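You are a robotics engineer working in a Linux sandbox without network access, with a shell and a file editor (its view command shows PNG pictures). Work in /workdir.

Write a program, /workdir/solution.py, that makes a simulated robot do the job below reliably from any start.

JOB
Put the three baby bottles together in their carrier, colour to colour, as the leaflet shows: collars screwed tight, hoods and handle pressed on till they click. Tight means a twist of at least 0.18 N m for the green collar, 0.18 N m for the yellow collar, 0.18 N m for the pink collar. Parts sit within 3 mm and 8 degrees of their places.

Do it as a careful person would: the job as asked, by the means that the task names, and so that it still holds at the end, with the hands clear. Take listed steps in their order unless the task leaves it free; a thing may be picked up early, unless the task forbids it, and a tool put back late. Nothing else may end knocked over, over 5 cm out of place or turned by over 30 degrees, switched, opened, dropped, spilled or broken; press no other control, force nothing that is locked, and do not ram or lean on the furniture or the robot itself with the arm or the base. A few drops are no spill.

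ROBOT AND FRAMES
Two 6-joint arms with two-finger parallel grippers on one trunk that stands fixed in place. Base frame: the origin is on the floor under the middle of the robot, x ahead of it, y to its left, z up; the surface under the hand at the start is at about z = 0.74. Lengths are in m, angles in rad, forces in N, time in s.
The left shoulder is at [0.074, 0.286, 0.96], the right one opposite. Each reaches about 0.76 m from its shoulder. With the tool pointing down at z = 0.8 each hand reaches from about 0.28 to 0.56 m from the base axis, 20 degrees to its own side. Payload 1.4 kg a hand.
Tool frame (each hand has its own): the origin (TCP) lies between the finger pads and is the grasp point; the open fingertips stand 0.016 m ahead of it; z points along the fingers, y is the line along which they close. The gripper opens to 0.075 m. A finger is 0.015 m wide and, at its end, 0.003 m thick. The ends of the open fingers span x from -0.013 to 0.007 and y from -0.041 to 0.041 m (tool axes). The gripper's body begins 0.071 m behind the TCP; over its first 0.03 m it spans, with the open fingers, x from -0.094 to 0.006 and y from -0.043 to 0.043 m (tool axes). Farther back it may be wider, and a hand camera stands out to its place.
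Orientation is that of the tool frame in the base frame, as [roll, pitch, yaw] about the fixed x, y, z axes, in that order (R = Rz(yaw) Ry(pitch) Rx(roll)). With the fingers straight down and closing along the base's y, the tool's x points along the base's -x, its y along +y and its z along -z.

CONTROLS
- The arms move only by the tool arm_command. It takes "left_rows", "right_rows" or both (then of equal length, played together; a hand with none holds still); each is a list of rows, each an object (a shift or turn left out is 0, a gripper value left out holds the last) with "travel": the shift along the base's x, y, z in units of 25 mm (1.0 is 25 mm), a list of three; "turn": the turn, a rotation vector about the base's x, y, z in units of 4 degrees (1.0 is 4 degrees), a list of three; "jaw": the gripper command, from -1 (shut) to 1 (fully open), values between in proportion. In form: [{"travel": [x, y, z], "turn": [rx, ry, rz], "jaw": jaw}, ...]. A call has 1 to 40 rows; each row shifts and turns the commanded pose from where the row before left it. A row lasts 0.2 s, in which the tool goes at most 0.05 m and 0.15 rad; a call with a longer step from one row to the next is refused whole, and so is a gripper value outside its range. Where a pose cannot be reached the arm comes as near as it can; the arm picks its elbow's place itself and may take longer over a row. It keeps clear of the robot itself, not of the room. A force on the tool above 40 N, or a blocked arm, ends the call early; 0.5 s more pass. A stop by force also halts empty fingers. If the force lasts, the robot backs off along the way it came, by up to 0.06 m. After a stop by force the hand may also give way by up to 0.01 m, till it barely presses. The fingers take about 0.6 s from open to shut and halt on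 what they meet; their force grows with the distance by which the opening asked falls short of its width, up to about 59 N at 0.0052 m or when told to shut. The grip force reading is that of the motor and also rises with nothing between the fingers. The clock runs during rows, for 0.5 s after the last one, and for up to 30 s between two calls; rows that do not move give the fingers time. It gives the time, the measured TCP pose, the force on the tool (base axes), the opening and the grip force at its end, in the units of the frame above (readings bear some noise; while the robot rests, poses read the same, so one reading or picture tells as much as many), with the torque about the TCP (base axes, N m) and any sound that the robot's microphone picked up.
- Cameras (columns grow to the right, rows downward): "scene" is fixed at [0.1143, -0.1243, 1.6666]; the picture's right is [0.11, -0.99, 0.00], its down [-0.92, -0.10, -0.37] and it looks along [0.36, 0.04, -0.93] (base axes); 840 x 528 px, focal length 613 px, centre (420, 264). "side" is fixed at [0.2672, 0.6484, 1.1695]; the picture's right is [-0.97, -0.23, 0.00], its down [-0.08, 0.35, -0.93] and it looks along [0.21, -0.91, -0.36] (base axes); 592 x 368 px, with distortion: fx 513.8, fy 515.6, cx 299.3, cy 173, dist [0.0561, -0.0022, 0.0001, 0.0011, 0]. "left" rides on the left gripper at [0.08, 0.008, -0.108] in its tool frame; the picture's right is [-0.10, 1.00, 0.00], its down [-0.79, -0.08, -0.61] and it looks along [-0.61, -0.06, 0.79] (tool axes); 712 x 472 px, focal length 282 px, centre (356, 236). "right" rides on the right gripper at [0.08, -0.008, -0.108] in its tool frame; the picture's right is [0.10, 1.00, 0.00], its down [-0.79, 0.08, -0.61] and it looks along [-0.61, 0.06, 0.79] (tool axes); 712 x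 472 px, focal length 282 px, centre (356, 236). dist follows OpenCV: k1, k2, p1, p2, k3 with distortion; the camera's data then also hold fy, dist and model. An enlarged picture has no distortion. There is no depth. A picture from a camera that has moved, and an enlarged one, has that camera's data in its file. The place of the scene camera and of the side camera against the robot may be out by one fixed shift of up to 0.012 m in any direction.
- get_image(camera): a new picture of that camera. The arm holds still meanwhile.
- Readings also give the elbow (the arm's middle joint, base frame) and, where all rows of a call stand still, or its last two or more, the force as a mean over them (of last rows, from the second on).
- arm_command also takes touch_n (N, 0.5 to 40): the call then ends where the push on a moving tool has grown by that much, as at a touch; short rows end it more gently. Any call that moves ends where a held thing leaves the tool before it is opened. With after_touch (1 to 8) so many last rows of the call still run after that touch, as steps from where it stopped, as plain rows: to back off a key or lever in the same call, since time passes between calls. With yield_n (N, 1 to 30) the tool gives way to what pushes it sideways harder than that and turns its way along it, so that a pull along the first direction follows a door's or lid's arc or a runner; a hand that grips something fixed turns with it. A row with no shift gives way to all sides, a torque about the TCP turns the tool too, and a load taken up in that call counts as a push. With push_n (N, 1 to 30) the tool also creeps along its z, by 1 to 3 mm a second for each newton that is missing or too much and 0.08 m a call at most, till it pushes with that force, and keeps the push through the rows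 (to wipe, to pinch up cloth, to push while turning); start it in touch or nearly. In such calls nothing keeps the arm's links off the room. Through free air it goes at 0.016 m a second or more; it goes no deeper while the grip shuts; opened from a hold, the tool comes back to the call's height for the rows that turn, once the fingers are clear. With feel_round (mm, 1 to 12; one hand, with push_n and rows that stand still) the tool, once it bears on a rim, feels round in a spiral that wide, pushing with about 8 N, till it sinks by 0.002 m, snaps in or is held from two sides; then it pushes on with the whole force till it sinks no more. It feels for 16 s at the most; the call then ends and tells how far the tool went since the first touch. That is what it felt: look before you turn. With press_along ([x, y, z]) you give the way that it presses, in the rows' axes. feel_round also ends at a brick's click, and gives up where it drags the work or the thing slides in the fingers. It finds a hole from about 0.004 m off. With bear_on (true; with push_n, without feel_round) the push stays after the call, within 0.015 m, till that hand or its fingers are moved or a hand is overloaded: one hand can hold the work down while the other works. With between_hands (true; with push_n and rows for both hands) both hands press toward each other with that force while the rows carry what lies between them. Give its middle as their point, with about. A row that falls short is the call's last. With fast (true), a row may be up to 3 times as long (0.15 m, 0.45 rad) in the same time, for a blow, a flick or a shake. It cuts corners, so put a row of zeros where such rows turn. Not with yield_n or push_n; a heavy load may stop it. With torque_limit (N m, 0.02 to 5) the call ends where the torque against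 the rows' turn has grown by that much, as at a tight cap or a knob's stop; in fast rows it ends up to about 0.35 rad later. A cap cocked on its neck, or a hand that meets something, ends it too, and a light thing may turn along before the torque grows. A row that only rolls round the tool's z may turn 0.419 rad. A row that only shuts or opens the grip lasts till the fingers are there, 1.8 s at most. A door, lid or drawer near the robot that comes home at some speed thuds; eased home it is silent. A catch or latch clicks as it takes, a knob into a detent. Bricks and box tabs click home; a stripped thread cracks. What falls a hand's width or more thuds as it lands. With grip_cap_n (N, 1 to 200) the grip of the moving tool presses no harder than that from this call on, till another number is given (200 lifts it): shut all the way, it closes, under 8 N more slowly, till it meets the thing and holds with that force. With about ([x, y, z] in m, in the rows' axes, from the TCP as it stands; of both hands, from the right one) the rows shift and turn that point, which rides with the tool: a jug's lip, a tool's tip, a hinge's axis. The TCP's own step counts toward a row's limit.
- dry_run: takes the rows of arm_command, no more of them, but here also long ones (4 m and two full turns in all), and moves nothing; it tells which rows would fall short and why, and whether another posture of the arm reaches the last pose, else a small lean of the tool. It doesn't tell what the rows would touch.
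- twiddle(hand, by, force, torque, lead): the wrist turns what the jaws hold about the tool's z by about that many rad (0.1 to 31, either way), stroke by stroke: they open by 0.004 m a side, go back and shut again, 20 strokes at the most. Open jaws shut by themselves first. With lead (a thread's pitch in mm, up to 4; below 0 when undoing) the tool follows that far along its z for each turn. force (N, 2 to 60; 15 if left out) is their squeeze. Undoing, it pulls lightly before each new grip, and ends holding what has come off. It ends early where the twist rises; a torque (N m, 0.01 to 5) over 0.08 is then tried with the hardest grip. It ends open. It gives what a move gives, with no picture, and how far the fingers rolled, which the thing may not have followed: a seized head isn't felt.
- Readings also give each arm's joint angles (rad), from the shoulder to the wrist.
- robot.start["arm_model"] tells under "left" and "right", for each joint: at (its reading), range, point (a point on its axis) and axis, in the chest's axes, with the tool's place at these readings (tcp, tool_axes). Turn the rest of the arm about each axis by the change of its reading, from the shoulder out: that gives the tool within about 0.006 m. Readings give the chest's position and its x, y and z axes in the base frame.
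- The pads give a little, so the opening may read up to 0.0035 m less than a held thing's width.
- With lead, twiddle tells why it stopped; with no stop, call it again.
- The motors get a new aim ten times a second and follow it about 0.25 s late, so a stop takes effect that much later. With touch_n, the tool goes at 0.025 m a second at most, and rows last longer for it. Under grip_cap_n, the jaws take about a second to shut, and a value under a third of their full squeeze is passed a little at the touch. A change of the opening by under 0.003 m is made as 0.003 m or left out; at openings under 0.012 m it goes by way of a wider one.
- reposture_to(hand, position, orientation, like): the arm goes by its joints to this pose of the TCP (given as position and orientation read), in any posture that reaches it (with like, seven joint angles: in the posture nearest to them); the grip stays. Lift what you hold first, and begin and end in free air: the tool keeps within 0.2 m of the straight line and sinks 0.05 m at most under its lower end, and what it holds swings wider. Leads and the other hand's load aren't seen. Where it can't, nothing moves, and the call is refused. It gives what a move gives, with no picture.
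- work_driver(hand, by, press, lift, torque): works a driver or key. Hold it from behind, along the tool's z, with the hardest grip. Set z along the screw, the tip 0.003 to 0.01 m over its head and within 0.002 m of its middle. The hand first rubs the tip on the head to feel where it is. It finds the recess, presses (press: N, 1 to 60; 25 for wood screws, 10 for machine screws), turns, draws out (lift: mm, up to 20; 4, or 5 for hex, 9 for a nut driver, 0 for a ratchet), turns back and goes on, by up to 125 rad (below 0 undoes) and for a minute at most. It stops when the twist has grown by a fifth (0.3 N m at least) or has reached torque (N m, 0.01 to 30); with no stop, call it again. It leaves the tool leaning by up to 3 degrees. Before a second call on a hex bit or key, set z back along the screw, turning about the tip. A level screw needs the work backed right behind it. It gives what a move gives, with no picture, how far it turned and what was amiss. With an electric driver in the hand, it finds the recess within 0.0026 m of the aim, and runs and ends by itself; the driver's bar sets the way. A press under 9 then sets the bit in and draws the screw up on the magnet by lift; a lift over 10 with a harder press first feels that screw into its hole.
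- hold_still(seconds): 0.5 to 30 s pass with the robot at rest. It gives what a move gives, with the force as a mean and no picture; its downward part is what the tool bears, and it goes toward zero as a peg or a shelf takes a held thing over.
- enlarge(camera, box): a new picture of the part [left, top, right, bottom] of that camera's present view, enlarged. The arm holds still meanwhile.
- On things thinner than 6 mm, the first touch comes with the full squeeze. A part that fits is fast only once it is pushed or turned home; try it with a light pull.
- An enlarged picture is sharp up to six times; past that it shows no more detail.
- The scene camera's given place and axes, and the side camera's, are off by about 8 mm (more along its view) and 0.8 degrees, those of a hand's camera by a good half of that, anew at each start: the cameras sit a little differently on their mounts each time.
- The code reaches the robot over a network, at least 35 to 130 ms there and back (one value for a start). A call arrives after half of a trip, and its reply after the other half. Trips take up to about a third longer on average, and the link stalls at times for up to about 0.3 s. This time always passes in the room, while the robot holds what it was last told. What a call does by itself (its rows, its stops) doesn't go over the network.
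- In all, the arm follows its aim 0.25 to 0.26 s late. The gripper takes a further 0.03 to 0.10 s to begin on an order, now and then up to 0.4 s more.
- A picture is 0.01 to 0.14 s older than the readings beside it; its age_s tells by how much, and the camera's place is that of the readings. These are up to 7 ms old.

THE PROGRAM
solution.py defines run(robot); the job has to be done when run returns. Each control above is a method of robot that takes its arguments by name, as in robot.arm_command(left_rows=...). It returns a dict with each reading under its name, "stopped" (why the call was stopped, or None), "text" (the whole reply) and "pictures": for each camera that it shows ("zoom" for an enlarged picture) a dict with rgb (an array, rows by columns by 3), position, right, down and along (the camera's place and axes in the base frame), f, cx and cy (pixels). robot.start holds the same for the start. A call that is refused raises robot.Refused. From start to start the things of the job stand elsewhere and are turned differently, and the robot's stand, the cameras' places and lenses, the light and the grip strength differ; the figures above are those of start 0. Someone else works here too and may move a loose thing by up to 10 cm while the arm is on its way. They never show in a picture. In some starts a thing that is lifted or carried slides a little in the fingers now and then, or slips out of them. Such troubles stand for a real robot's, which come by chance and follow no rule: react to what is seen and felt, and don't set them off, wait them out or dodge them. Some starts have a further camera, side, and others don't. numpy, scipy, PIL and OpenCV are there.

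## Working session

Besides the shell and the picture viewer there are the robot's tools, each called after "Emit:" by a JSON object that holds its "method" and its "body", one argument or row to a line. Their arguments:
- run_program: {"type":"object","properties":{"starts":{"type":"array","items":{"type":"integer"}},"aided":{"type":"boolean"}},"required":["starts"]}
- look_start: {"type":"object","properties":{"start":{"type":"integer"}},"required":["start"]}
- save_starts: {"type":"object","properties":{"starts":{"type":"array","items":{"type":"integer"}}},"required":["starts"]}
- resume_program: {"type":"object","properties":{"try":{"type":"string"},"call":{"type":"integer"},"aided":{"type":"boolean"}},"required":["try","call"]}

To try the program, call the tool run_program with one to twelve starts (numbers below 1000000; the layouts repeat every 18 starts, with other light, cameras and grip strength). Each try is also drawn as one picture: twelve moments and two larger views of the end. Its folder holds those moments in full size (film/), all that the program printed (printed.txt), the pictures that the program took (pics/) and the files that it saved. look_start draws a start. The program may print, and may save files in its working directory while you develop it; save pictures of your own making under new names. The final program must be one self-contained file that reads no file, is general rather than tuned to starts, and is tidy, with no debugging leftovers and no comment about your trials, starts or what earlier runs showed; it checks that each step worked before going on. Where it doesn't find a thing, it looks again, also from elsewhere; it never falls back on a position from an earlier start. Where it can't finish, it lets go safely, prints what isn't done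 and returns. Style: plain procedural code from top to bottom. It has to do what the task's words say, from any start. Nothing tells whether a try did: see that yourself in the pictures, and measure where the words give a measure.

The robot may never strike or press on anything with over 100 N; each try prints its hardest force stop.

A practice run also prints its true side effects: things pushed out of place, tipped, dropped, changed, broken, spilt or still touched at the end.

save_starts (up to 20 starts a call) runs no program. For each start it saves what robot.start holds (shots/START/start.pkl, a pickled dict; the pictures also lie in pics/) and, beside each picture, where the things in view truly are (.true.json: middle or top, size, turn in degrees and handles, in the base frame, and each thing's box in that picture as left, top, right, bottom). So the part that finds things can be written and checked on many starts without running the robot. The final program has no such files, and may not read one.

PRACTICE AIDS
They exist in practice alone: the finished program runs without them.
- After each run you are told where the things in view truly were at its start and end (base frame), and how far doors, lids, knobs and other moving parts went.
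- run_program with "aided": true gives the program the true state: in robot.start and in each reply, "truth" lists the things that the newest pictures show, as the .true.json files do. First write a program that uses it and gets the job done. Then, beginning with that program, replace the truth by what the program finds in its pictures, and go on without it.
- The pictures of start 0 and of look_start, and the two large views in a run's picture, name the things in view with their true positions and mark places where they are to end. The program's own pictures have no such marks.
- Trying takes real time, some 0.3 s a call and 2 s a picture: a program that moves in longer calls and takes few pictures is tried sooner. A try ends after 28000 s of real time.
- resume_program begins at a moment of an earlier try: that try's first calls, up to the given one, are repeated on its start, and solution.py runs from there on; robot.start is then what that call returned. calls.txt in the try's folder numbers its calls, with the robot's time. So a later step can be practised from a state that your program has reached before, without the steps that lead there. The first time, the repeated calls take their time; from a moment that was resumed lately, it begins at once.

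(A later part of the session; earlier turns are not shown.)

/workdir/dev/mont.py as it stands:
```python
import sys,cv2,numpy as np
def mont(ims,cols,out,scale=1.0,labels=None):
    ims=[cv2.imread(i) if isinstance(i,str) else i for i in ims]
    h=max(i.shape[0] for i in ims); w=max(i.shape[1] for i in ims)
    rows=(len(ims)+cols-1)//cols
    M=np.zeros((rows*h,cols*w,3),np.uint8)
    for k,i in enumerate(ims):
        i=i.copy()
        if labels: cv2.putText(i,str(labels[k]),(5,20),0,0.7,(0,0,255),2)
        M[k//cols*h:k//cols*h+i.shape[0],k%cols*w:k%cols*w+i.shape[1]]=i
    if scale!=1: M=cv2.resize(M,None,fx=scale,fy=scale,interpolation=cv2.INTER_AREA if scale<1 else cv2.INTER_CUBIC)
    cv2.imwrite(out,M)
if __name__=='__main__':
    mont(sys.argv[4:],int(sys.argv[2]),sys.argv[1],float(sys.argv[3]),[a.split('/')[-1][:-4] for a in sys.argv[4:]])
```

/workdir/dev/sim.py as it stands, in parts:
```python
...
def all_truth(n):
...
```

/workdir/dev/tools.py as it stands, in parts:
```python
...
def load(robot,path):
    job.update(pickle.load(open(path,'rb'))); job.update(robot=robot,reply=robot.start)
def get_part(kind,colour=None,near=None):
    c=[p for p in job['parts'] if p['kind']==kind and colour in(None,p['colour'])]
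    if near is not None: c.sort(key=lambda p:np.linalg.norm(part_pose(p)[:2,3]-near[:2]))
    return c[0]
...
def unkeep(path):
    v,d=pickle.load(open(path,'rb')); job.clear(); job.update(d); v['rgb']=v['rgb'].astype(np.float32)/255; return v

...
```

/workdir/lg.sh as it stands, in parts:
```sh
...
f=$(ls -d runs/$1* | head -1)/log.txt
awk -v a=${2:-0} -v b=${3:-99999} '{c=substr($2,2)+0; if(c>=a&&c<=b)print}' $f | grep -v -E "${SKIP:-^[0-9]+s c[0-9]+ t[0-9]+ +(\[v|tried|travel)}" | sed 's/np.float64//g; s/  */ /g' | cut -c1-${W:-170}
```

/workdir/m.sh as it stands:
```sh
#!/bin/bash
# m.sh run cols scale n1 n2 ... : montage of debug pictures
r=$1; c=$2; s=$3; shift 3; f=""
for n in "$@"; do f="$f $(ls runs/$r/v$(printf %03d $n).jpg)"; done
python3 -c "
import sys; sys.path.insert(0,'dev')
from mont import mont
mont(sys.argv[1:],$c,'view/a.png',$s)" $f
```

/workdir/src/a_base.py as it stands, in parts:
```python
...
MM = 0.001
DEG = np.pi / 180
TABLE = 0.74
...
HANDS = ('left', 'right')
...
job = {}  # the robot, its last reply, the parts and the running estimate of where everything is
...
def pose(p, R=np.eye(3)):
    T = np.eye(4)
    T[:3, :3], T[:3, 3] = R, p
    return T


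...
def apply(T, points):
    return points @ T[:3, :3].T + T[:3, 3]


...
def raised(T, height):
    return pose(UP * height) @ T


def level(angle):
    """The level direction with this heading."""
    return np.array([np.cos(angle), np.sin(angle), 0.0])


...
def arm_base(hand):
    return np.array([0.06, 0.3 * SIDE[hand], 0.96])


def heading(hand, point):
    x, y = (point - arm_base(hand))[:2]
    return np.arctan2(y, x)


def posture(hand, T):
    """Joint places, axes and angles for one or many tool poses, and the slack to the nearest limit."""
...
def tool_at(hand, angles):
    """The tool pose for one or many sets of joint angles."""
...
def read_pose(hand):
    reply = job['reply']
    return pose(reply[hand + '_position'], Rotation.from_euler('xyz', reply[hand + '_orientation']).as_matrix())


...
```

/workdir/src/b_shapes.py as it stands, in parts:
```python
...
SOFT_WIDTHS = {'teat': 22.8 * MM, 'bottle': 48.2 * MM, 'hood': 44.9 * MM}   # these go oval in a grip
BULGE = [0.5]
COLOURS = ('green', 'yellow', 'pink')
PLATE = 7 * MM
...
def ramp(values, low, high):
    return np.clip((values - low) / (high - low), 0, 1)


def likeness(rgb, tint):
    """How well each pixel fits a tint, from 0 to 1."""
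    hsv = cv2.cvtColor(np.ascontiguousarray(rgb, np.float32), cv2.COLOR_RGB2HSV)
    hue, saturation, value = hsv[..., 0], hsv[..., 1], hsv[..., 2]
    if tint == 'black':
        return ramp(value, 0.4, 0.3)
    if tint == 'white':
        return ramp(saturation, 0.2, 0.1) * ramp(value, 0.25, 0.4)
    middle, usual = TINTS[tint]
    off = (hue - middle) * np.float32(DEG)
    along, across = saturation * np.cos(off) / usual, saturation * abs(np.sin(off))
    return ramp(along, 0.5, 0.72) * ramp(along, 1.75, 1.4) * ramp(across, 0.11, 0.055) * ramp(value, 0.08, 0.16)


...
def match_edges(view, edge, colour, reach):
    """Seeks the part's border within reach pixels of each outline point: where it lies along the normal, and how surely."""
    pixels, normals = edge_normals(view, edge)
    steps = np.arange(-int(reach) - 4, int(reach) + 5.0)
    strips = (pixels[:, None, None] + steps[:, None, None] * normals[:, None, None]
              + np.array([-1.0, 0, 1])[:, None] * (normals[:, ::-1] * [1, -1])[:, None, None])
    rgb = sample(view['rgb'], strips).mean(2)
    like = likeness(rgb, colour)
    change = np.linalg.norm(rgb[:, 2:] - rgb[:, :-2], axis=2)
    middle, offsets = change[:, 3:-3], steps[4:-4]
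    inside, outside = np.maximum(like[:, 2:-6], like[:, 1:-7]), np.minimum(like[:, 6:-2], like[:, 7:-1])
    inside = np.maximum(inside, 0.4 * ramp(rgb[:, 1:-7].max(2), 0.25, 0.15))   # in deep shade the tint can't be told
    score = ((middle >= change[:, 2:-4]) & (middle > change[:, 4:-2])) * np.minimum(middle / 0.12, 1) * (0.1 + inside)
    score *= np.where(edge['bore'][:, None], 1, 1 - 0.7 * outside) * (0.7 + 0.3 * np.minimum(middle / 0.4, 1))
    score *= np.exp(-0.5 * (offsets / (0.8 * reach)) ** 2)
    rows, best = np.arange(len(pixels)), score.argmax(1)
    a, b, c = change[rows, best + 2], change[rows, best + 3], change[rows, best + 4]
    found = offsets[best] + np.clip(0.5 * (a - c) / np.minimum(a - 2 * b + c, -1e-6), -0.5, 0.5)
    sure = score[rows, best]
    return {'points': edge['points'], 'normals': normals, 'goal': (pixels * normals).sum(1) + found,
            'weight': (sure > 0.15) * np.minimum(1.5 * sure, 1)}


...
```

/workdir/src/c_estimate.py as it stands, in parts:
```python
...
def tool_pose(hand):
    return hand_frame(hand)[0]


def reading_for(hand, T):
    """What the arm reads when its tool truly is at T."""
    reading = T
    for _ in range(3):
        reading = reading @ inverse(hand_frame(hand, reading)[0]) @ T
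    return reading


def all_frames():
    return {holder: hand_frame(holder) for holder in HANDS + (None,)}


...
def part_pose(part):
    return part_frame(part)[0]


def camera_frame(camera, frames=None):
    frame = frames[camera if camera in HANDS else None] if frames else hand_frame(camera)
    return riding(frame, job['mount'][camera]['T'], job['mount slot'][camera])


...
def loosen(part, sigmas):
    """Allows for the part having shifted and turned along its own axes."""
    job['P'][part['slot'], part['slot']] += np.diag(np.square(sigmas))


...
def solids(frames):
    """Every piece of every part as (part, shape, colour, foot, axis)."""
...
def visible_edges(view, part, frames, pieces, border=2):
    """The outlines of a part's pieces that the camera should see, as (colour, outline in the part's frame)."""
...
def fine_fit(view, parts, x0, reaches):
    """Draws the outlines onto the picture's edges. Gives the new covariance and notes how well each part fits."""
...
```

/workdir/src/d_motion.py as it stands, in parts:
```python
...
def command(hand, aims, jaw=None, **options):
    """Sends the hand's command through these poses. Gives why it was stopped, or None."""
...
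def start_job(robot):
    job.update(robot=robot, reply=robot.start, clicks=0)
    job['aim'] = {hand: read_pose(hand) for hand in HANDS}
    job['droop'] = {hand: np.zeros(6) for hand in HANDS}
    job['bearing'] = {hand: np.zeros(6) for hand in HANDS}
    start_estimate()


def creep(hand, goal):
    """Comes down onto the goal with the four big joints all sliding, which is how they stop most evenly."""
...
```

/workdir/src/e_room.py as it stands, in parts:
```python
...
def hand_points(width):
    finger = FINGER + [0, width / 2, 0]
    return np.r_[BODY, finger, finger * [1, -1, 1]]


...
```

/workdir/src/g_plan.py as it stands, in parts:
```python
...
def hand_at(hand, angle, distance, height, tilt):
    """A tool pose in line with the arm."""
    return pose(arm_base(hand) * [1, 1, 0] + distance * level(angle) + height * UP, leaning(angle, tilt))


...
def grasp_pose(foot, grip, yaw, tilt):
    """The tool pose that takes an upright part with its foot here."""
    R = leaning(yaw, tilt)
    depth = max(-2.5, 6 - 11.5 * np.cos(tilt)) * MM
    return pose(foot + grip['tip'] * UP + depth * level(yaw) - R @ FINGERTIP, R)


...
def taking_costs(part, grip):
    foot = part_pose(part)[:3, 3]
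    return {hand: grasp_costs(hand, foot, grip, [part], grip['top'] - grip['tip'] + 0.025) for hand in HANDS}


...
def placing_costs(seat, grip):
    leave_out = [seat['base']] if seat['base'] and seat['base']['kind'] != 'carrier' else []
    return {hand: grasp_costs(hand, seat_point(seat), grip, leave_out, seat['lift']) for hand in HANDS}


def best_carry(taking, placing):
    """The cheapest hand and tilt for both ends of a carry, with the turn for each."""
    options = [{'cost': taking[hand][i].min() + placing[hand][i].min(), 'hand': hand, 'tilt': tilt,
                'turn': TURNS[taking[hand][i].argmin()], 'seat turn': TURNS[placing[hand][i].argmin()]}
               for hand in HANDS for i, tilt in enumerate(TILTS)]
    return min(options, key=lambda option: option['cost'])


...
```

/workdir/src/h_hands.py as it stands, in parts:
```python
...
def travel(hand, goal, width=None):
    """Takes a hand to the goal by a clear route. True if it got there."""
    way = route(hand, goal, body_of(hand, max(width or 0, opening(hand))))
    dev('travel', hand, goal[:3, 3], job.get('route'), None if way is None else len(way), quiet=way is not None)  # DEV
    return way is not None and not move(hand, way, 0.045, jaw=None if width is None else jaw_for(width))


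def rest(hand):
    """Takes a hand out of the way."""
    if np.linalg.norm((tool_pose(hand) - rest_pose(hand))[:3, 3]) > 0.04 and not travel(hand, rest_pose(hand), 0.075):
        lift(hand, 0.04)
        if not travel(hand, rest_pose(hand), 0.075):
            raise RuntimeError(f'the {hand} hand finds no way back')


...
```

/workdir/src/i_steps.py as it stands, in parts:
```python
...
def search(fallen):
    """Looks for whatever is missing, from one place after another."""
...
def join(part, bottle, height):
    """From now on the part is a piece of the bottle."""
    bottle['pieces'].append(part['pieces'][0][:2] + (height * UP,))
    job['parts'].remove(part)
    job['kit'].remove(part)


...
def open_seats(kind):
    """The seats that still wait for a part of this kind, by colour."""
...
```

Emit:
{"method": "run_program", "body": {
  "starts": [14,25],
  "aided": true
}}

```text
start 14: the program ran to its end; ended at 157 s after 200 calls; force stops 0; side effects: none; picture: runs/038_start14/film.png
truly, at the start (base frame, m): bottle carrier middle [0.482, 0.045, 0.753], turned -90.0 degrees; green baby bottle middle [0.507, 0.219, 0.796], turned -77.0 degrees; vent insert middle [0.314, 0.021, 0.749], turned 17.0 degrees; bottle teat middle [0.299, 0.11, 0.758], turned 38.0 degrees; yellow baby bottle middle [0.42, 0.273, 0.796], turned -113.0 degrees; vent insert middle [0.217, 0.057, 0.749], turned 160.0 degrees; bottle teat middle [0.285, 0.287, 0.758], turned 87.0 degrees; pink baby bottle middle [0.295, 0.196, 0.796], turned -144.0 degrees; vent insert middle [0.414, -0.161, 0.749], turned -56.0 degrees; bottle teat middle [0.38, 0.104, 0.758], turned 17.0 degrees; green collar middle [0.366, -0.057, 0.749], turned 76.0 degrees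; green hood middle [0.51, -0.124, 0.763], turned 103.0 degrees; yellow collar middle [0.376, 0.173, 0.749], turned 90.0 degrees; yellow hood middle [0.306, -0.174, 0.763], turned 180.0 degrees; pink collar middle [0.584, 0.127, 0.749], turned 86.0 degrees; pink hood middle [0.279, -0.042, 0.763], turned -74.0 degrees
truly, at the end (base frame, m): bottle carrier middle [0.482, 0.045, 0.753], turned -90.0 degrees; green baby bottle middle [0.507, 0.219, 0.796], turned -77.0 degrees; vent insert middle [0.314, 0.021, 0.749], turned 17.0 degrees; bottle teat middle [0.299, 0.11, 0.758], turned 38.0 degrees; yellow baby bottle middle [0.42, 0.273, 0.796], turned -113.0 degrees; vent insert middle [0.217, 0.057, 0.749], turned 160.0 degrees; bottle teat middle [0.285, 0.287, 0.758], turned 87.0 degrees; pink baby bottle middle [0.295, 0.196, 0.796], turned -144.0 degrees; vent insert middle [0.414, -0.161, 0.749], turned -56.0 degrees; bottle teat middle [0.38, 0.104, 0.758], turned 17.0 degrees; green collar middle [0.366, -0.057, 0.749], turned 76.0 degrees; green hood middle [0.51, -0.124, 0.763], turned 103.0 degrees; yellow collar middle [0.376, 0.173, 0.749], turned 90.0 degrees; yellow hood middle [0.306, -0.174, 0.763], turned 180.0 degrees; pink collar middle [0.584, 0.127, 0.749], turned 86.0 degrees; pink hood middle [0.279, -0.042, 0.763], turned -74.0 degrees
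j 4 step 0.002 -2.0 1.6 1.4 0.2 -8.1 -8.3 -1.1 -1.4 -2.1 -1.6 -1.7 -2.1 1.0 3.8 4.4 4.8 2.8 1.7 -7.4 -4.2 -4.7 -4.3 -4.4 -16.0 -19.3 -19.6 -19.4 -18.6 -17.9 -18.3 -18.3 -17.9 others 24.4
j 5 step 0.002 2.8 2.2 2.1 3.9 2.3 12.1 12.1 12.2 10.3 11.0 20.6 20.7 20.6 20.4 20.9 18.2 17.1 17.1 17.1 17.3 16.0 16.4 15.2 3.7 4.7 4.7 4.7 4.7 4.7 4.6 4.3 4.3 others 5.5
j 1 step 0.001 0.0 -1.6 -0.0 -0.0 2.1 2.1 3.1 1.7 3.8 4.6 4.4 4.4 4.7 4.7 4.2 2.5 1.7 1.6 1.7 1.7 1.7 -0.2 -1.2 -1.7 -2.4 -1.7 -2.6 -2.6 -2.6 -2.6 -2.8 -1.3 others 8.2
j 3 step 0.002 -0.9 1.3 5.3 8.3 18.7 17.9 17.7 21.1 22.5 20.8 23.7 23.0 21.6 17.1 20.0 18.1 18.1 17.8 17.4 13.3 14.0 11.5 10.9 10.3 11.2 6.9 -1.8 -1.3 -1.5 -1.8 -3.4 -2.1 others 10.2
j 2 step 0.002 0.1 -0.3 0.4 0.3 -0.1 -0.1 -0.5 -1.0 0.4 1.5 3.6 3.8 4.1 2.7 3.1 1.5 1.8 1.8 1.5 3.0 2.0 3.1 2.9 2.8 1.3 0.4 0.4 0.4 0.8 0.2 1.3 1.5 others 13.5
j 6 step 0.003 0.0 0.0 4.0 3.4 5.1 6.3 6.3 15.9 16.8 16.8 21.8 22.2 22.2 22.3 21.0 18.7 21.2 15.6 15.6 11.6 11.9 5.7 7.3 0.2 0.5 -2.1 -3.7 -3.7 -4.7 -4.6 -4.2 -4.2 others 5.1
trail [  5.25   4.09 -13.    16.53  -5.34   2.18] [  3.65   2.96 -12.37  15.02  -6.42   2.57]
t: 156.7
left_position: [0.2434, 0.4646, 1.0192]
left_orientation: [3.134, 0.187, -2.415]
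left_ft_force: [3.3, 1.6, 1.1]
left_moment: [0.03, 0.03, 0.0]
left_width: 0.075
left_gripper_force: 0.1
left_joint angles: [-0.728, -0.091, 0.0, 1.74, 1.306, 1.578, -0.002]
left_elbow: [0.057, 0.297, 1.2231]
right_position: [0.2429, -0.4656, 1.03]
right_orientation: [-3.136, 0.174, 2.405]
right_ft_force: [-2.4, 2.2, -4.1]
right_moment: [-0.07, -0.07, -0.05]
right_width: 0.075
right_gripper_force: 0.0
right_joint angles: [-0.733, -0.072, 0.0, 1.679, 1.358, 1.576, 0.003]
right_elbow: [0.0609, -0.3011, 1.223]
right joints allow a turn about the tool's z of: [2.094, -2.094]
chest position: [-0.0001, 0.0001, 0.9601]
chest axes: [[1.0, 0.0, 0.0], [0.0, 1.0, 0.0], [0.0, 0.0, 1.0]]
real 91s calls 200 {'get_image': (3, 2), 'arm_command': (197, 88)} cpu 2

start 25: the program ran to its end; ended at 155 s after 200 calls; force stops 0; side effects: none; picture: runs/038_start25/film.png
truly, at the start (base frame, m): bottle carrier middle [0.482, -0.053, 0.753], turned -88.0 degrees; green baby bottle middle [0.487, 0.158, 0.796], turned 23.0 degrees; vent insert middle [0.376, -0.046, 0.749], turned -2.0 degrees; bottle teat middle [0.35, 0.033, 0.758], turned 102.0 degrees; yellow baby bottle middle [0.316, 0.112, 0.796], turned 124.0 degrees; vent insert middle [0.288, -0.284, 0.749], turned 139.0 degrees; bottle teat middle [0.243, 0.146, 0.758], turned 3.0 degrees; pink baby bottle middle [0.571, 0.138, 0.796], turned -83.0 degrees; vent insert middle [0.223, -0.232, 0.749], turned -171.0 degrees; bottle teat middle [0.284, -0.006, 0.758], turned -106.0 degrees; green collar middle [0.586, -0.173, 0.749], turned 170.0 degrees; green hood middle [0.57, -0.264, 0.763], turned -15.0 degrees; yellow collar middle [0.292, -0.177, 0.749], turned -174.0 degrees; yellow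 hood middle [0.48, -0.272, 0.763], turned -55.0 degrees; pink collar middle [0.295, -0.079, 0.749], turned -144.0 degrees; pink hood middle [0.356, -0.298, 0.763], turned 83.0 degrees
truly, at the end (base frame, m): bottle carrier middle [0.482, -0.053, 0.753], turned -88.0 degrees; green baby bottle middle [0.487, 0.158, 0.796], turned 23.0 degrees; vent insert middle [0.376, -0.046, 0.749], turned -2.0 degrees; bottle teat middle [0.35, 0.033, 0.758], turned 102.0 degrees; yellow baby bottle middle [0.316, 0.112, 0.796], turned 124.0 degrees; vent insert middle [0.288, -0.284, 0.749], turned 139.0 degrees; bottle teat middle [0.243, 0.146, 0.758], turned 3.0 degrees; pink baby bottle middle [0.571, 0.138, 0.796], turned -83.0 degrees; vent insert middle [0.223, -0.232, 0.749], turned -171.0 degrees; bottle teat middle [0.284, -0.006, 0.758], turned -106.0 degrees; green collar middle [0.586, -0.173, 0.749], turned 170.0 degrees; green hood middle [0.57, -0.264, 0.763], turned -15.0 degrees; yellow collar middle [0.292, -0.177, 0.749], turned -174.0 degrees; yellow hood middle [0.48, -0.272, 0.763], turned -55.0 degrees; pink collar middle [0.295, -0.079, 0.749], turned -144.0 degrees; pink hood middle [0.356, -0.298, 0.763], turned 83.0 degrees
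j 4 step 0.002 -0.7 -3.5 -3.5 -5.0 -3.8 -3.5 -4.1 -4.1 3.2 4.2 4.6 4.6 5.1 6.5 7.3 7.3 -1.2 -0.8 -1.1 -2.0 -8.4 -6.1 -6.1 -6.0 -7.7 -8.1 -7.7 -6.5 -6.5 -6.0 -9.9 -9.5 others 14.6
j 5 step 0.002 0.6 0.1 0.1 1.1 1.1 3.3 4.1 4.1 3.5 12.9 13.0 15.0 12.3 12.3 15.5 14.6 10.4 10.3 10.7 11.0 9.7 9.3 9.3 2.1 2.6 2.5 -7.4 -6.3 -4.0 -5.0 -4.8 -4.8 others 5.0
j 1 step 0.001 0.0 1.6 1.4 1.6 2.1 3.0 3.0 3.0 4.3 5.2 5.7 6.1 5.3 5.3 6.3 5.2 4.8 3.5 3.6 2.5 2.6 2.2 1.2 0.3 0.3 -0.9 -2.4 -1.1 -1.7 -1.5 -1.5 -0.3 others 3.6
j 3 step 0.002 -0.2 0.3 0.5 0.7 2.5 8.0 9.5 9.6 12.7 13.1 20.0 21.1 20.5 21.3 15.1 16.3 8.6 7.6 7.6 4.0 3.8 2.4 -0.8 -0.4 -3.8 -2.6 -4.1 -4.4 -4.4 -4.1 -1.0 -4.1 others 3.6
j 2 step 0.002 0.0 0.2 -1.6 0.4 0.5 0.4 0.4 1.5 3.4 2.7 3.5 3.7 3.5 3.3 3.8 2.9 2.8 2.9 2.9 2.6 1.8 1.6 1.6 1.9 2.0 2.2 2.0 1.2 0.6 0.8 1.3 0.9 others 11.4
j 6 step 0.003 0.4 0.5 3.3 3.5 3.5 12.6 10.9 10.9 14.4 15.3 18.7 18.7 18.6 19.9 19.2 19.1 19.1 13.8 13.8 10.8 11.5 6.2 6.1 2.3 -0.8 -4.2 -7.1 -7.2 -6.3 -6.3 -6.3 -6.3 others 7.5
trail [10.41 -6.3   8.93  7.28 -6.59  1.98] [ 9.87 -6.27  8.91  7.28 -6.49  1.44]
t: 155.0
left_position: [0.2451, 0.4676, 1.0229]
left_orientation: [3.134, 0.188, -2.417]
left_ft_force: [2.0, 1.6, 1.1]
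left_moment: [0.07, -0.03, 0.0]
left_width: 0.075
left_gripper_force: 0.1
left_joint angles: [-0.73, -0.077, 0.0, 1.714, 1.318, 1.578, -0.005]
left_elbow: [0.06, 0.2999, 1.223]
right_position: [0.2418, -0.4657, 1.0283]
right_orientation: [-3.135, 0.175, 2.41]
right_ft_force: [-2.1, 1.9, -4.7]
right_moment: [-0.04, -0.08, -0.03]
right_width: 0.075
right_gripper_force: 0.0
right_joint angles: [-0.735, -0.075, 0.0, 1.689, 1.353, 1.578, -0.003]
right_elbow: [0.0599, -0.2997, 1.223]
right joints allow a turn about the tool's z of: [2.094, -2.094]
chest position: [0.0001, 0.0001, 0.9599]
chest axes: [[1.0, 0.0, 0.0], [0.0, 1.0, 0.0], [0.0, 0.0, 1.0]]
real 92s calls 200 {'get_image': (3, 2), 'arm_command': (197, 89)} cpu 2
```

```bash
cd /workdir; cat > dev/x_nudge.py <<'E'
from tools import *
def run(robot):
    start_job(robot); job['kit']=[]; job['patch']=np.array([[0,0,1.]])
    rest('right'); h='left'; rng=np.random.default_rng(1); pt=np.array([.008,0,.017])
    res={}
    for trial in range(12):
        G0=hand_at(h,-0.4+rng.uniform(-.2,.2),rng.uniform(.42,.55),1.0,33*DEG); travel(h,G0)
        for s in 'ABC':
            G=pose(rng.normal(0,.002,3))@G0; creep(h,G); seq=[]
            for k in range(12):
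                T=tool_pose(h); p=apply(T,pt); miss=apply(G,pt)-p; arm=posture(h,read_pose(h))
                J=np.cross(arm['axes'],p-arm['points']).T; side=np.cross(UP,level(arm['angles'][0])); out=level(arm['angles'][0])
                seq.append((miss@side,miss@out,miss[2]))
                if s=='A': aim=pose(0.7*miss)@job['aim'][h]
                else:
                    d=np.zeros(6); sw=miss@side
                    if abs(sw)>.0009: d[0]=.7*sw/(J[:,0]@side)
                    else: d[5]=.9*sw/(J[:,5]@side)
                    j=2 if s=='B' else 3
                    d[j]=(.6 if s=='B' else .8)*(miss@out)/(J[:,j]@out)
                    dz=miss[2]-J[2,j]*(miss@out)/(J[:,j]@out)
                    if abs(dz)>.0006: d[1]=1.0*dz/J[2,1]
                    aim=tool_at(h,posture(h,job['aim'][h])['angles']+d)
                command(h,[aim])
            res.setdefault(s,[]).append(seq)
    for s,v in res.items():
        v=np.array(v)*1e3; ok=(np.hypot(v[...,0],v[...,1])<.45)&(abs(v[...,2])<.9)
        print(s,'first',[int(o.argmax()) if o.any() else 99 for o in ok],'rms0',np.sqrt((v[:,0]**2).mean(0)),'mean0',v[:,0].mean(0),'rms3+',np.sqrt((v[:,3:]**2).mean((0,1))),'P %.2f'%ok[:,3:].mean(),'zmax %.1f'%v[...,2].max())
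E

```

```text
(no output)
```

Emit:
{"method": "run_program", "body": {
  "starts": [14,25],
  "aided": true
}}

```text
start 14: the program ran to its end; ended at 422 s after 484 calls; force stops 0; side effects: none; picture: runs/039_start14/film.png
truly, at the start (base frame, m): bottle carrier middle [0.482, 0.045, 0.753], turned -90.0 degrees; green baby bottle middle [0.507, 0.219, 0.796], turned -77.0 degrees; vent insert middle [0.314, 0.021, 0.749], turned 17.0 degrees; bottle teat middle [0.299, 0.11, 0.758], turned 38.0 degrees; yellow baby bottle middle [0.42, 0.273, 0.796], turned -113.0 degrees; vent insert middle [0.217, 0.057, 0.749], turned 160.0 degrees; bottle teat middle [0.285, 0.287, 0.758], turned 87.0 degrees; pink baby bottle middle [0.295, 0.196, 0.796], turned -144.0 degrees; vent insert middle [0.414, -0.161, 0.749], turned -56.0 degrees; bottle teat middle [0.38, 0.104, 0.758], turned 17.0 degrees; green collar middle [0.366, -0.057, 0.749], turned 76.0 degrees; green hood middle [0.51, -0.124, 0.763], turned 103.0 degrees; yellow collar middle [0.376, 0.173, 0.749], turned 90.0 degrees; yellow hood middle [0.306, -0.174, 0.763], turned 180.0 degrees; pink collar middle [0.584, 0.127, 0.749], turned 86.0 degrees; pink hood middle [0.279, -0.042, 0.763], turned -74.0 degrees
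truly, at the end (base frame, m): bottle carrier middle [0.482, 0.045, 0.753], turned -90.0 degrees; green baby bottle middle [0.507, 0.219, 0.796], turned -77.0 degrees; vent insert middle [0.314, 0.021, 0.749], turned 17.0 degrees; bottle teat middle [0.299, 0.11, 0.758], turned 38.0 degrees; yellow baby bottle middle [0.42, 0.273, 0.796], turned -113.0 degrees; vent insert middle [0.217, 0.057, 0.749], turned 160.0 degrees; bottle teat middle [0.285, 0.287, 0.758], turned 87.0 degrees; pink baby bottle middle [0.295, 0.196, 0.796], turned -144.0 degrees; vent insert middle [0.414, -0.161, 0.749], turned -56.0 degrees; bottle teat middle [0.38, 0.104, 0.758], turned 17.0 degrees; green collar middle [0.366, -0.057, 0.749], turned 76.0 degrees; green hood middle [0.51, -0.124, 0.763], turned 103.0 degrees; yellow collar middle [0.376, 0.173, 0.749], turned 90.0 degrees; yellow hood middle [0.306, -0.174, 0.763], turned 180.0 degrees; pink collar middle [0.584, 0.127, 0.749], turned 86.0 degrees; pink hood middle [0.279, -0.042, 0.763], turned -74.0 degrees
A first [99, 5, 99, 4, 99, 99, 7, 8, 99, 5, 4, 99] rms0 [1.69 1.32 5.61] mean0 [-0.27  0.67  2.74] rms3+ [0.33 0.99 4.88] P 0.18 zmax 17.2
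B first [3, 99, 99, 7, 99, 99, 2, 11, 1, 99, 3, 7] rms0 [1.74 1.18 1.24] mean0 [-0.37  0.05 -0.37] rms3+ [0.52 0.68 1.44] P 0.17 zmax 3.8
C first [4, 2, 99, 1, 6, 1, 5, 7, 11, 3, 7, 3] rms0 [1.02 1.21 4.27] mean0 [-0.46 -0.48 -1.48] rms3+ [0.48 0.62 2.11] P 0.35 zmax 7.8
real 233s calls 484 {'get_image': (3, 2), 'arm_command': (481, 226)} cpu 5

start 25: the program ran to its end; ended at 419 s after 484 calls; force stops 0; side effects: none; picture: runs/039_start25/film.png
truly, at the start (base frame, m): bottle carrier middle [0.482, -0.053, 0.753], turned -88.0 degrees; green baby bottle middle [0.487, 0.158, 0.796], turned 23.0 degrees; vent insert middle [0.376, -0.046, 0.749], turned -2.0 degrees; bottle teat middle [0.35, 0.033, 0.758], turned 102.0 degrees; yellow baby bottle middle [0.316, 0.112, 0.796], turned 124.0 degrees; vent insert middle [0.288, -0.284, 0.749], turned 139.0 degrees; bottle teat middle [0.243, 0.146, 0.758], turned 3.0 degrees; pink baby bottle middle [0.571, 0.138, 0.796], turned -83.0 degrees; vent insert middle [0.223, -0.232, 0.749], turned -171.0 degrees; bottle teat middle [0.284, -0.006, 0.758], turned -106.0 degrees; green collar middle [0.586, -0.173, 0.749], turned 170.0 degrees; green hood middle [0.57, -0.264, 0.763], turned -15.0 degrees; yellow collar middle [0.292, -0.177, 0.749], turned -174.0 degrees; yellow hood middle [0.48, -0.272, 0.763], turned -55.0 degrees; pink collar middle [0.295, -0.079, 0.749], turned -144.0 degrees; pink hood middle [0.356, -0.298, 0.763], turned 83.0 degrees
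truly, at the end (base frame, m): bottle carrier middle [0.482, -0.053, 0.753], turned -88.0 degrees; green baby bottle middle [0.487, 0.158, 0.796], turned 23.0 degrees; vent insert middle [0.376, -0.046, 0.749], turned -2.0 degrees; bottle teat middle [0.35, 0.033, 0.758], turned 102.0 degrees; yellow baby bottle middle [0.316, 0.112, 0.796], turned 124.0 degrees; vent insert middle [0.288, -0.284, 0.749], turned 139.0 degrees; bottle teat middle [0.243, 0.146, 0.758], turned 3.0 degrees; pink baby bottle middle [0.571, 0.138, 0.796], turned -83.0 degrees; vent insert middle [0.223, -0.232, 0.749], turned -171.0 degrees; bottle teat middle [0.284, -0.006, 0.758], turned -106.0 degrees; green collar middle [0.586, -0.173, 0.749], turned 170.0 degrees; green hood middle [0.57, -0.264, 0.763], turned -15.0 degrees; yellow collar middle [0.292, -0.177, 0.749], turned -174.0 degrees; yellow hood middle [0.48, -0.272, 0.763], turned -55.0 degrees; pink collar middle [0.295, -0.079, 0.749], turned -144.0 degrees; pink hood middle [0.356, -0.298, 0.763], turned 83.0 degrees
A first [99, 99, 99, 99, 99, 99, 3, 99, 99, 99, 8, 99] rms0 [1.3  1.11 3.13] mean0 [-0.61  0.24  1.31] rms3+ [0.48 1.6  7.59] P 0.12 zmax 24.1
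B first [8, 99, 4, 2, 2, 99, 5, 8, 3, 8, 3, 99] rms0 [1.52 1.05 1.87] mean0 [-0.76  0.22 -0.11] rms3+ [0.44 0.79 1.84] P 0.29 zmax 6.6
C first [99, 0, 99, 2, 1, 99, 0, 4, 99, 3, 3, 0] rms0 [0.92 0.92 1.1 ] mean0 [-0.5  -0.38 -0.21] rms3+ [0.46 0.7  1.85] P 0.32 zmax 8.0
real 230s calls 484 {'get_image': (3, 2), 'arm_command': (481, 223)} cpu 5
```

```bash
cd /workdir; cat > dev/an_line.py <<'E'
import re,sys,glob,numpy as np
D={0:[],1:[]}; N=[]
for f in sum((glob.glob(f'runs/{a}*/log.txt') for a in sys.argv[1:]),[]):
    k=0
    for l in open(f):
        if '== next' in l or 'tight' in l: k=0
        m=re.search(r' (pre|off) \[([^\]]*)\]',l)
        if m:
            v=np.array(m[2].split(),float)
            if m[1]=='pre': pre=v
            else: D[min(k,1)].append(np.r_[v-pre,v]); k+=1
        if 'dropped' in l or 'stood' in l: N.append(k)
for k,v in D.items(): v=np.array(v); print(k,len(v),'median abs(off-pre)',np.median(abs(v[:,:3]),0).round(2),'off median',np.median(v[:,3:],0).round(2),'mad',np.median(abs(v[:,3:]-np.median(v[:,3:],0)),0).round(2))
print(np.bincount(N))
E
python3 dev/an_line.py 036 037; ./m.sh 037_start23 2 0.8 81 82 83 84
```

```text
Traceback (most recent call last):
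  File "/workdir/dev/an_line.py", line 11, in <module>
    else: D[min(k,1)].append(np.r_[v-pre,v]); k+=1
                                     ^^^
NameError: name 'pre' is not defined. Did you mean: 're'?
```

View /workdir/view/a.png

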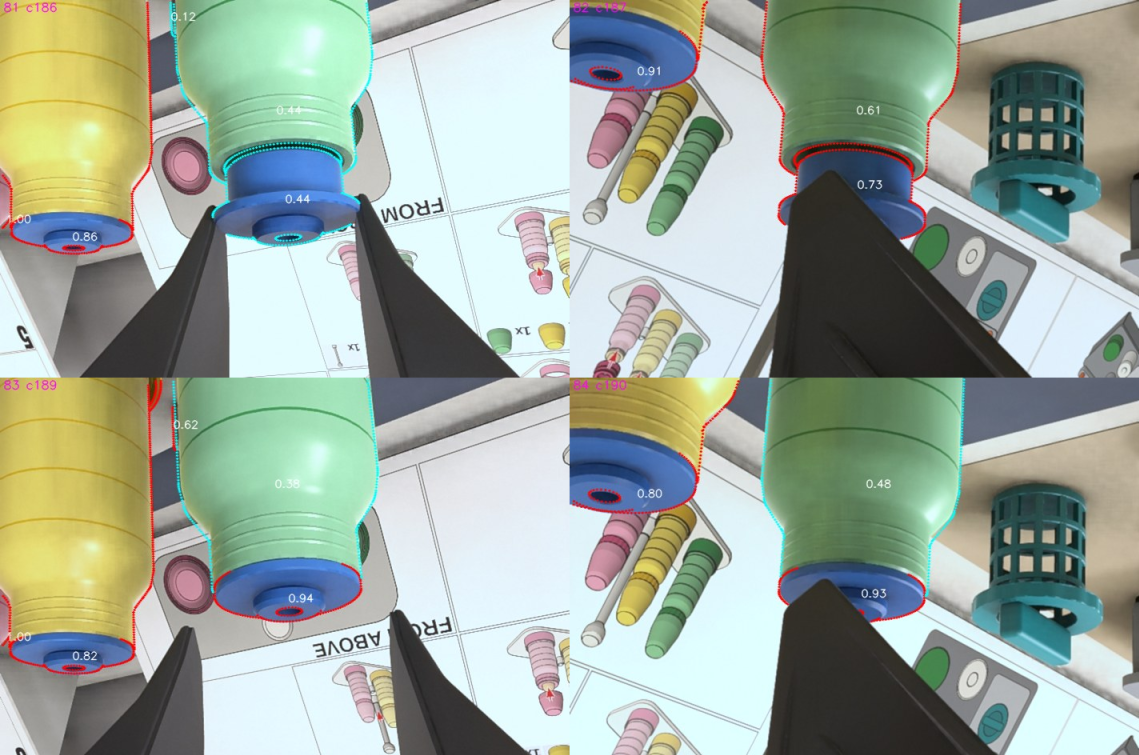

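```bash
cd /workdir; sed -i 's/else: D\[min(k,1)\].append(np.r_\[v-pre,v\]); k+=1/elif pre is not None: D[min(k,1)].append(np.r_[v-pre,v]); k+=1/; s/^D={0/pre=None; D={0/' dev/an_line.py; python3 dev/an_line.py 037
python3 - <<'E'
import re
s=open('src/b_shapes.py').read()
s=s.replace("""    inside = np.maximum(inside, 0.4 * ramp(rgb[:, 1:-7].max(2), 0.25, 0.15))   # in deep shade the tint can't be told
    score = ((middle >= change[:, 2:-4]) & (middle > change[:, 4:-2])) * np.minimum(middle / 0.12, 1) * (0.1 + inside)
""","""    inside = np.maximum(inside, FADE[0] * likeness(rgb, colour, FADE[1])[:, :-8])   # glare washes the tint out near the border
    inside = np.maximum(inside, 0.4 * ramp(rgb[:, 1:-7].max(2), 0.25, 0.15))      # and in deep shade it can't be told
    score = ((middle >= change[:, 2:-4]) & (middle > change[:, 4:-2])) * np.minimum(middle / FADE[3], 1) * (FADE[2] + inside)
""")
s=s.replace('def likeness(rgb, tint):','def likeness(rgb, tint, palest=0.5):').replace("ramp(along, 0.5, 0.72)","ramp(along, palest, palest + 0.22)")
s=s.replace("BULGE = [0.5]","BULGE = [0.5]\nFADE = [0, 0.1, 0.1, 0.12]")
open('src/b_shapes.py','w').write(s)
E
cat > dev/t_fit.py <<'E'
from tools import *
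import glob,collections
files=sorted(glob.glob('/workdir/runs/037*/k_*.pkl'))[::5]
print(len(files))
for cfg in eval(sys.argv[1]):
    FADE[:]=cfg; R=collections.defaultdict(list); W=[]; shift=[]
    rng=np.random.default_rng(0)
    for f in files:
        v=unkeep(f); ps=job['parts']
        for p in ps:
            if p['holder']: loosen(p,[.001]*3+[.02,.02,0])
            else: loosen(p,[.0005]*2+[0]*4)
        x0=job['x'].copy(); P0=job['P'].copy()
        fr=all_frames(); v['T']=camera_frame(v['camera'],fr)[0]; pcs=solids(fr)
        vis=[p for p in ps if sum(len(e['points']) for _,e in visible_edges(v,p,fr,pcs))>=60]
        if not vis: continue
        fine_fit(v,vis,x0,(12,8,5,3))
        for p in vis: R[p['kind']+('*' if p['holder'] else '')].append(p['fit'])
        job['x']=x0
        p=vis[rng.integers(len(vis))]; p['local']=p['local']@pose(rng.choice([.012,.03])*level(rng.uniform(0,7))); job['P']=P0*.01
        fine_fit(v,[p],x0,(12,8,5,3))
        if p['seen']>=30: W.append(p['fit'])
    print(cfg,'wrong 50/90/max',np.percentile(W,[50,90,100]).round(2))
    print('   ',' '.join(f"{k}({len(a)}) {np.percentile(a,5):.2f}/{np.median(a):.2f}" for k,a in sorted(R.items())))
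E
python3 dev/t_fit.py "[(0,.1,.1,.12),(.5,.1,.1,.12)]" & python3 dev/t_fit.py "[(.5,.1,.25,.12),(.5,.1,.25,.08)]"; wait
```

```text
0 33 median abs(off-pre) [0.26 0.4  0.2 ] off median [ 0.49 -0.3   1.1 ] mad [1.29 1.09 1.6 ]
1 99 median abs(off-pre) [0.2 0.4 0.1] off median [-0.3  -0.33  0.91] mad [0.8  0.87 1.09]
[0 5 5 9 3 3 2 1 1 1 1]
86
(0, 0.1, 0.1, 0.12) wrong 50/90/max [0.03 0.13 0.44]
    bottle(159) 0.58/0.84 bottle*(32) 0.52/0.82 carrier(42) 0.58/0.86 collar(27) 0.85/0.98 collar*(19) 0.34/0.88 handle(20) 0.59/0.84 hood(30) 0.64/0.92 teat(5) 0.93/0.95 teat*(15) 0.67/0.94 vent(1) 1.00/1.00 vent*(20) 0.55/0.92
(0.5, 0.1, 0.1, 0.12) wrong 50/90/max [0.03 0.15 0.44]
    bottle(159) 0.64/0.86 bottle*(32) 0.63/0.86 carrier(42) 0.59/0.91 collar(27) 0.85/0.98 collar*(19) 0.82/0.94 handle(20) 0.59/0.84 hood(30) 0.67/0.92 teat(5) 0.93/0.95 teat*(15) 0.68/0.94 vent(1) 1.00/1.00 vent*(20) 0.76/0.98
86
(0.5, 0.1, 0.25, 0.12) wrong 50/90/max [0.07 0.2  0.48]
    bottle(159) 0.77/0.90 bottle*(32) 0.70/0.90 carrier(42) 0.63/0.93 collar(27) 0.91/0.99 collar*(19) 0.86/0.95 handle(20) 0.62/0.86 hood(30) 0.67/0.92 teat(5) 0.93/0.95 teat*(15) 0.70/0.94 vent(1) 1.00/1.00 vent*(20) 0.89/0.98
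(0.5, 0.1, 0.25, 0.08) wrong 50/90/max [0.09 0.2  0.51]
    bottle(159) 0.78/0.90 bottle*(32) 0.71/0.92 carrier(42) 0.64/0.93 collar(27) 0.92/0.99 collar*(19) 0.88/0.96 handle(20) 0.71/0.90 hood(30) 0.73/0.92 teat(5) 0.93/0.95 teat*(15) 0.72/0.95 vent(1) 1.00/1.00 vent*(20) 0.90/0.99
```

```bash
cd /workdir; python3 - <<'E'
s=open('src/b_shapes.py').read()
s=s.replace("FADE[0] * likeness(rgb, colour, FADE[1])","0.5 * likeness(rgb, colour, 0.1)").replace("middle / FADE[3], 1) * (FADE[2] + inside)","middle / 0.09, 1) * (0.25 + inside)")
s=s.replace("BULGE = [0.5]\nFADE = [0, 0.1, 0.1, 0.12]","BULGE = [0.5]")
open('src/b_shapes.py','w').write(s)
E
grep -h -B4 -A3 "robot's body" runs/037_start25/log.txt runs/037_start14/log.txt | sed 's/np.float64//g; s/  */ /g'| cut -c1-210 | head -30
cat > dev/t_b.py <<'E'
from tools import *
for path,near in (('037_start14/c151',(.216,.056)),('037_start25/c157',(.225,-.231))):
    d=pickle.load(open(f'/workdir/runs/{path}.pkl','rb')); job.clear(); job.update(d); job['reply']=d['last']
    p=get_part('vent',near=np.array(near)); g=GRIPS['vent']; seat=list(open_seats('vent').values())[0]
    c=best_carry(taking_costs(p,g),placing_costs(seat,g)); print(c)
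    h=c['hand']; foot=part_pose(p)[:3,3]; T=grasp_pose(foot,g,heading(h,foot)+c['turn'],c['tilt'])
    for H in (0.036,0):
        R=reading_for(h,raised(T,H)); pts=apply(R,hand_points(.05)); print(pts[pts[:,0].argmin()]*1e3,(posture(h,R)['points']*1e3).round().tolist())
E
python3 dev/t_b.py
cat > dev/t_bulge.py <<'E'
from tools import *
import glob,collections
files=sorted(glob.glob('/workdir/runs/03[67]*/k_*.pkl'))[::2]
R=collections.defaultdict(list)
for f in files:
    v=unkeep(f); p=[q for q in job['parts'] if q['holder']][0]
    if p['kind'] not in SOFT_WIDTHS or len(p['pieces'])>1 or v['camera']!=p['holder'] or v['f']<400: continue
    loosen(p,[.001]*3+[.02,.02,0]); x0=job['x'].copy(); r=[]
    for b in (0,.3,.6,1.):
        BULGE[0]=b; job['x']=x0.copy(); fine_fit(v,[p],x0,(8,5,3)); r.append(p['fit'])
    R[p['kind']].append(r)
for k,a in R.items(): print(k,len(a),np.mean(a,0).round(3).tolist())
E
python3 dev/t_bulge.py
```

```text
281s c157 t223 == next blue vent [ 0.225 -0.231] left 2.7 <vent c157>
281s c157 t223 travel right [ 0.246 -0.467 1.02 ] (8, (0.6462393325398931)) 14
284s c158 t227 travel left [ 0.229 -0.225 0.799] (61, (0.7421640778772849)) 17
287s c160 t231 [v66 left ]
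288s c161 t233 REPLY None None ["left hand out of reach, approached as far as the arm can: row 4 (row 4: the arm would meet the robot's body; short by 0.004 m and 0.0 rad)"]
288s c161 t233 == next blue vent [ 0.225 -0.231] left 2.7 <vent c161>
289s c161 t233 travel left [ 0.229 -0.225 0.799] (1, (0.12032029761843385)) 1
290s c163 t234 [v67 left ]
291s c164 t236 REPLY None None ["left hand out of reach, approached as far as the arm can: row 3 (row 3: the arm would meet the robot's body; short by 0.007 m and 0.0 rad)"]
291s c164 t236 == next blue vent [ 0.225 -0.23 ] left 2.7 <vent c164>
291s c164 t236 travel left [ 0.228 -0.225 0.799] (1, (0.13571277313566765)) 1
293s c166 t237 [v68 left ]
294s c168 t238 [v69 left co1.00/72 ve0.96/207]
295s c169 t239 REPLY None None ["left hand out of reach, approached as far as the arm can: row 2 (row 2: the arm would meet the robot's body; short by 0.01 m and 0.017 rad)"]
296s c171 t241 at blue vent left tilt 36 turn -50 miss [-1.5 0.3 0.9] 0.96
299s c174 t244 [v70 left ve1.00/166]
299s c174 t244 held [ 6.2 0. 21.4] [ 0.5 -0.9] 0.0334 1.00
--
262s c151 t204 == next blue vent [0.216 0.056] left 3.1 <vent c151>
263s c151 t204 travel right [ 0.246 -0.467 1.02 ] (1, (0.5406287428349965)) 12
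265s c152 t208 travel left [0.221 0.062 0.799] (9, (0.440712706584018)) 15
269s c154 t212 [v66 left ]
270s c155 t213 REPLY None None ["left hand out of reach, approached as far as the arm can: row 4 (row 4: the arm would meet the robot's body; short by 0.007 m and 0.0 rad)"]
270s c155 t213 == next blue vent [0.216 0.056] left 3.1 <vent c155>
270s c155 t213 travel left [0.221 0.063 0.799] (1, (0.18517937621244088)) 2
272s c157 t214 [v67 left ]
274s c159 t216 [v68 left te0.81/68 ho0.85/100 ve0.95/209]
275s c160 t217 REPLY None None ["left hand out of reach, approached as far as the arm can: row 1 (row 1: the arm would meet the robot's body; short by 0.005 m and 0.0 rad)"]
275s c161 t218 REPLY None None ["left hand out of reach, approached as far as the arm can: row 1 (row 1: the arm would meet the robot's body; short by 0.006 m and 0.017 rad)"]
276s c162 t218 REPLY None None ["left hand out of reach, approached as far as the arm can: row 1 (row 1: the arm would meet the robot's body; short by 0.006 m and 0.017 rad)"]
{'cost': np.float64(3.1468363578770884), 'hand': 'left', 'tilt': np.float64(0.6806784082777885), 'turn': np.float64(-1.2217304763960306), 'seat turn': np.float64(-0.17453292519943295)}
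[159.81  66.39 910.41] [[60.0, 300.0, 960.0], [75.0, 287.0, 960.0], [131.0, 238.0, 1213.0], [260.0, 125.0, 1028.0], [264.0, 122.0, 954.0], [264.0, 122.0, 954.0]]
[159.53  66.13 874.15] [[60.0, 300.0, 960.0], [75.0, 287.0, 960.0], [154.0, 217.0, 1202.0], [259.0, 125.0, 992.0], [263.0, 122.0, 918.0], [263.0, 122.0, 918.0]]
{'cost': np.float64(2.660362200490334), 'hand': 'left', 'tilt': np.float64(0.6283185307179586), 'turn': np.float64(-0.8726646259971648), 'seat turn': np.float64(-0.17453292519943295)}
[ 161.55 -239.04  916.72] [[60.0, 300.0, 960.0], [68.0, 282.0, 960.0], [153.0, 77.0, 1104.0], [246.0, -146.0, 1032.0], [258.0, -174.0, 965.0], [258.0, -174.0, 965.0]]
[ 161.11 -239.58  880.76] [[60.0, 300.0, 960.0], [68.0, 282.0, 960.0], [156.0, 70.0, 1091.0], [245.0, -146.0, 996.0], [257.0, -175.0, 929.0], [257.0, -175.0, 929.0]]
bottle 17 [0.926, 0.924, 0.92, 0.916]
teat 15 [0.877, 0.874, 0.886, 0.894]
```

```bash
cd /workdir; cat dev/t_far.py; cat dev/lay.py; python3 - <<'E'
s=open('src/b_shapes.py').read()
s=s.replace("BULGE = [0.5]\n","").replace("BULGE[0]","0.6")
open('src/b_shapes.py','w').write(s)
s=open('src/c_estimate.py').read()
s=s.replace("BULGE[0]","0.6")
open('src/c_estimate.py','w').write(s)
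E
cat > dev/t_far2.py <<'E'
from sim import *
for n in range(18):
    L=all_truth(n); o=[]
    for t in L:
        r=min(np.linalg.norm(np.array(t['centre'][:2])-arm_base(h)[:2]) for h in HANDS)
        if r>.64: o.append(f"{t['name'].split()[-1]} {t['centre'][:2]} r{r:.3f}")
    if o: print(n,o)
for tip in (2.5,6,9.5,13.5,25,35):
    out=[]
    for tilt in range(39,70,3):
        T=lambda r: grasp_pose(np.array([.06+r,.3,TABLE]),{'tip':tip*MM},0,tilt*DEG)
        rs=[r for r in np.arange(.6,.78,.001) if posture('left',T(r))['slack']>0]
        out.append(f"{tilt}:{rs[-1]:.3f}/{(apply(T(.6),BODY)[:,2].min()-TABLE)*1e3:.0f}")
    print(tip,' '.join(out))
E
python3 dev/t_far2.py
```

```text
from sim import *
for n in range(18):
    setup(n); car=find('carrier'); loose=[p for p in job['parts'] if p['kind'] not in('carrier','bottle')]
    def cost(p,lo):
        g=GRIPS[p['kind']]; f=part_pose(p)[:3,3]
        return min(grasp_costs(h,f,g,lo,g['top']-g['tip']+.025).min() for h in HANDS)
    now=[cost(p,[p]) for p in loose]; free=[cost(p,job['parts']) for p in loose]
    for c in COLOURS:
        b=find('bottle',c); put_at(b,pose(apply(part_pose(car),RING_AT[c])),np.zeros(6)); b['pieces'].append(('hood','x',UP*.112))
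    for p,a,f in zip(loose,now,free):
        b=cost(p,loose); x=part_pose(p)[:3,3]
        if b>3.2: print(n,p['name'],x[:2],'r %.3f'%min(np.linalg.norm((x-arm_base(h))[:2]) for h in HANDS),'free %.1f now %.1f later %.1f'%(f,a,b))
from tools import *
import json,glob
def layout(n):
    seen={}
    for f in glob.glob(f'/workdir/shots/{n}/pics/*.true.json'):
        d=json.load(open(f)); d=d if isinstance(d,list) else d.get('things',d.get('truth'))
        for t in d: seen[(t['name'],tuple(t.get('centre',t.get('middle'))))]=t
    return list(seen.values())
if __name__=='__main__':
    for n in range(18):
        L=layout(n); P=truth_parts(L); car=[p for p in P if p[0]=='carrier'][0][2]
        R=np.array([apply(car,r) for r in RING_AT.values()])
        print(n,len(L),np.round(car[:2,3],2),round(np.degrees(np.arctan2(car[1,0],car[0,0]))),'L',np.linalg.norm((R-arm_base('left'))[:,:2],axis=1),'R',np.linalg.norm((R-arm_base('right'))[:,:2],axis=1),[np.round(t['centre'][:2],2) for t in L if 'handle' in t['name']])
2 ['insert [0.717, 0.006] r0.720', 'bottle [0.692, 0.081] r0.669']
3 ['bottle [0.73, 0.255] r0.672', 'hood [0.736, -0.076] r0.712']
9 ['bottle [0.679, -0.091] r0.653', 'insert [0.691, 0.011] r0.694']
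10 ['bottle [0.7, -0.019] r0.699', 'hood [0.703, -0.129] r0.665']
12 ['hood [0.649, 0.015] r0.654']
15 ['bottle [0.661, 0.036] r0.656', 'hood [0.727, -0.335] r0.668']
17 ['bottle [0.683, -0.046] r0.673']
2.5 39:0.661/31 42:0.673/23 45:0.684/15 48:0.695/7 51:0.705/-1 54:0.714/-9 57:0.723/-17 60:0.731/-25 63:0.738/-33 66:0.744/-41 69:0.750/-48
6 39:0.660/35 42:0.673/27 45:0.684/19 48:0.695/11 51:0.705/3 54:0.714/-5 57:0.723/-13 60:0.731/-21 63:0.738/-29 66:0.745/-37 69:0.750/-45
9.5 39:0.660/38 42:0.673/30 45:0.684/22 48:0.695/14 51:0.705/6 54:0.714/-2 57:0.723/-10 60:0.731/-18 63:0.739/-26 66:0.745/-34 69:0.751/-41
13.5 39:0.660/42 42:0.672/34 45:0.684/26 48:0.695/18 51:0.705/10 54:0.715/2 57:0.723/-6 60:0.732/-14 63:0.739/-22 66:0.746/-30 69:0.751/-37
25 39:0.660/54 42:0.672/46 45:0.683/38 48:0.694/30 51:0.705/22 54:0.715/14 57:0.724/6 60:0.732/-2 63:0.740/-10 66:0.747/-18 69:0.753/-26
35 39:0.659/64 42:0.671/56 45:0.683/48 48:0.694/40 51:0.705/32 54:0.715/24 57:0.724/16 60:0.733/8 63:0.740/-0 66:0.747/-8 69:0.754/-16
```

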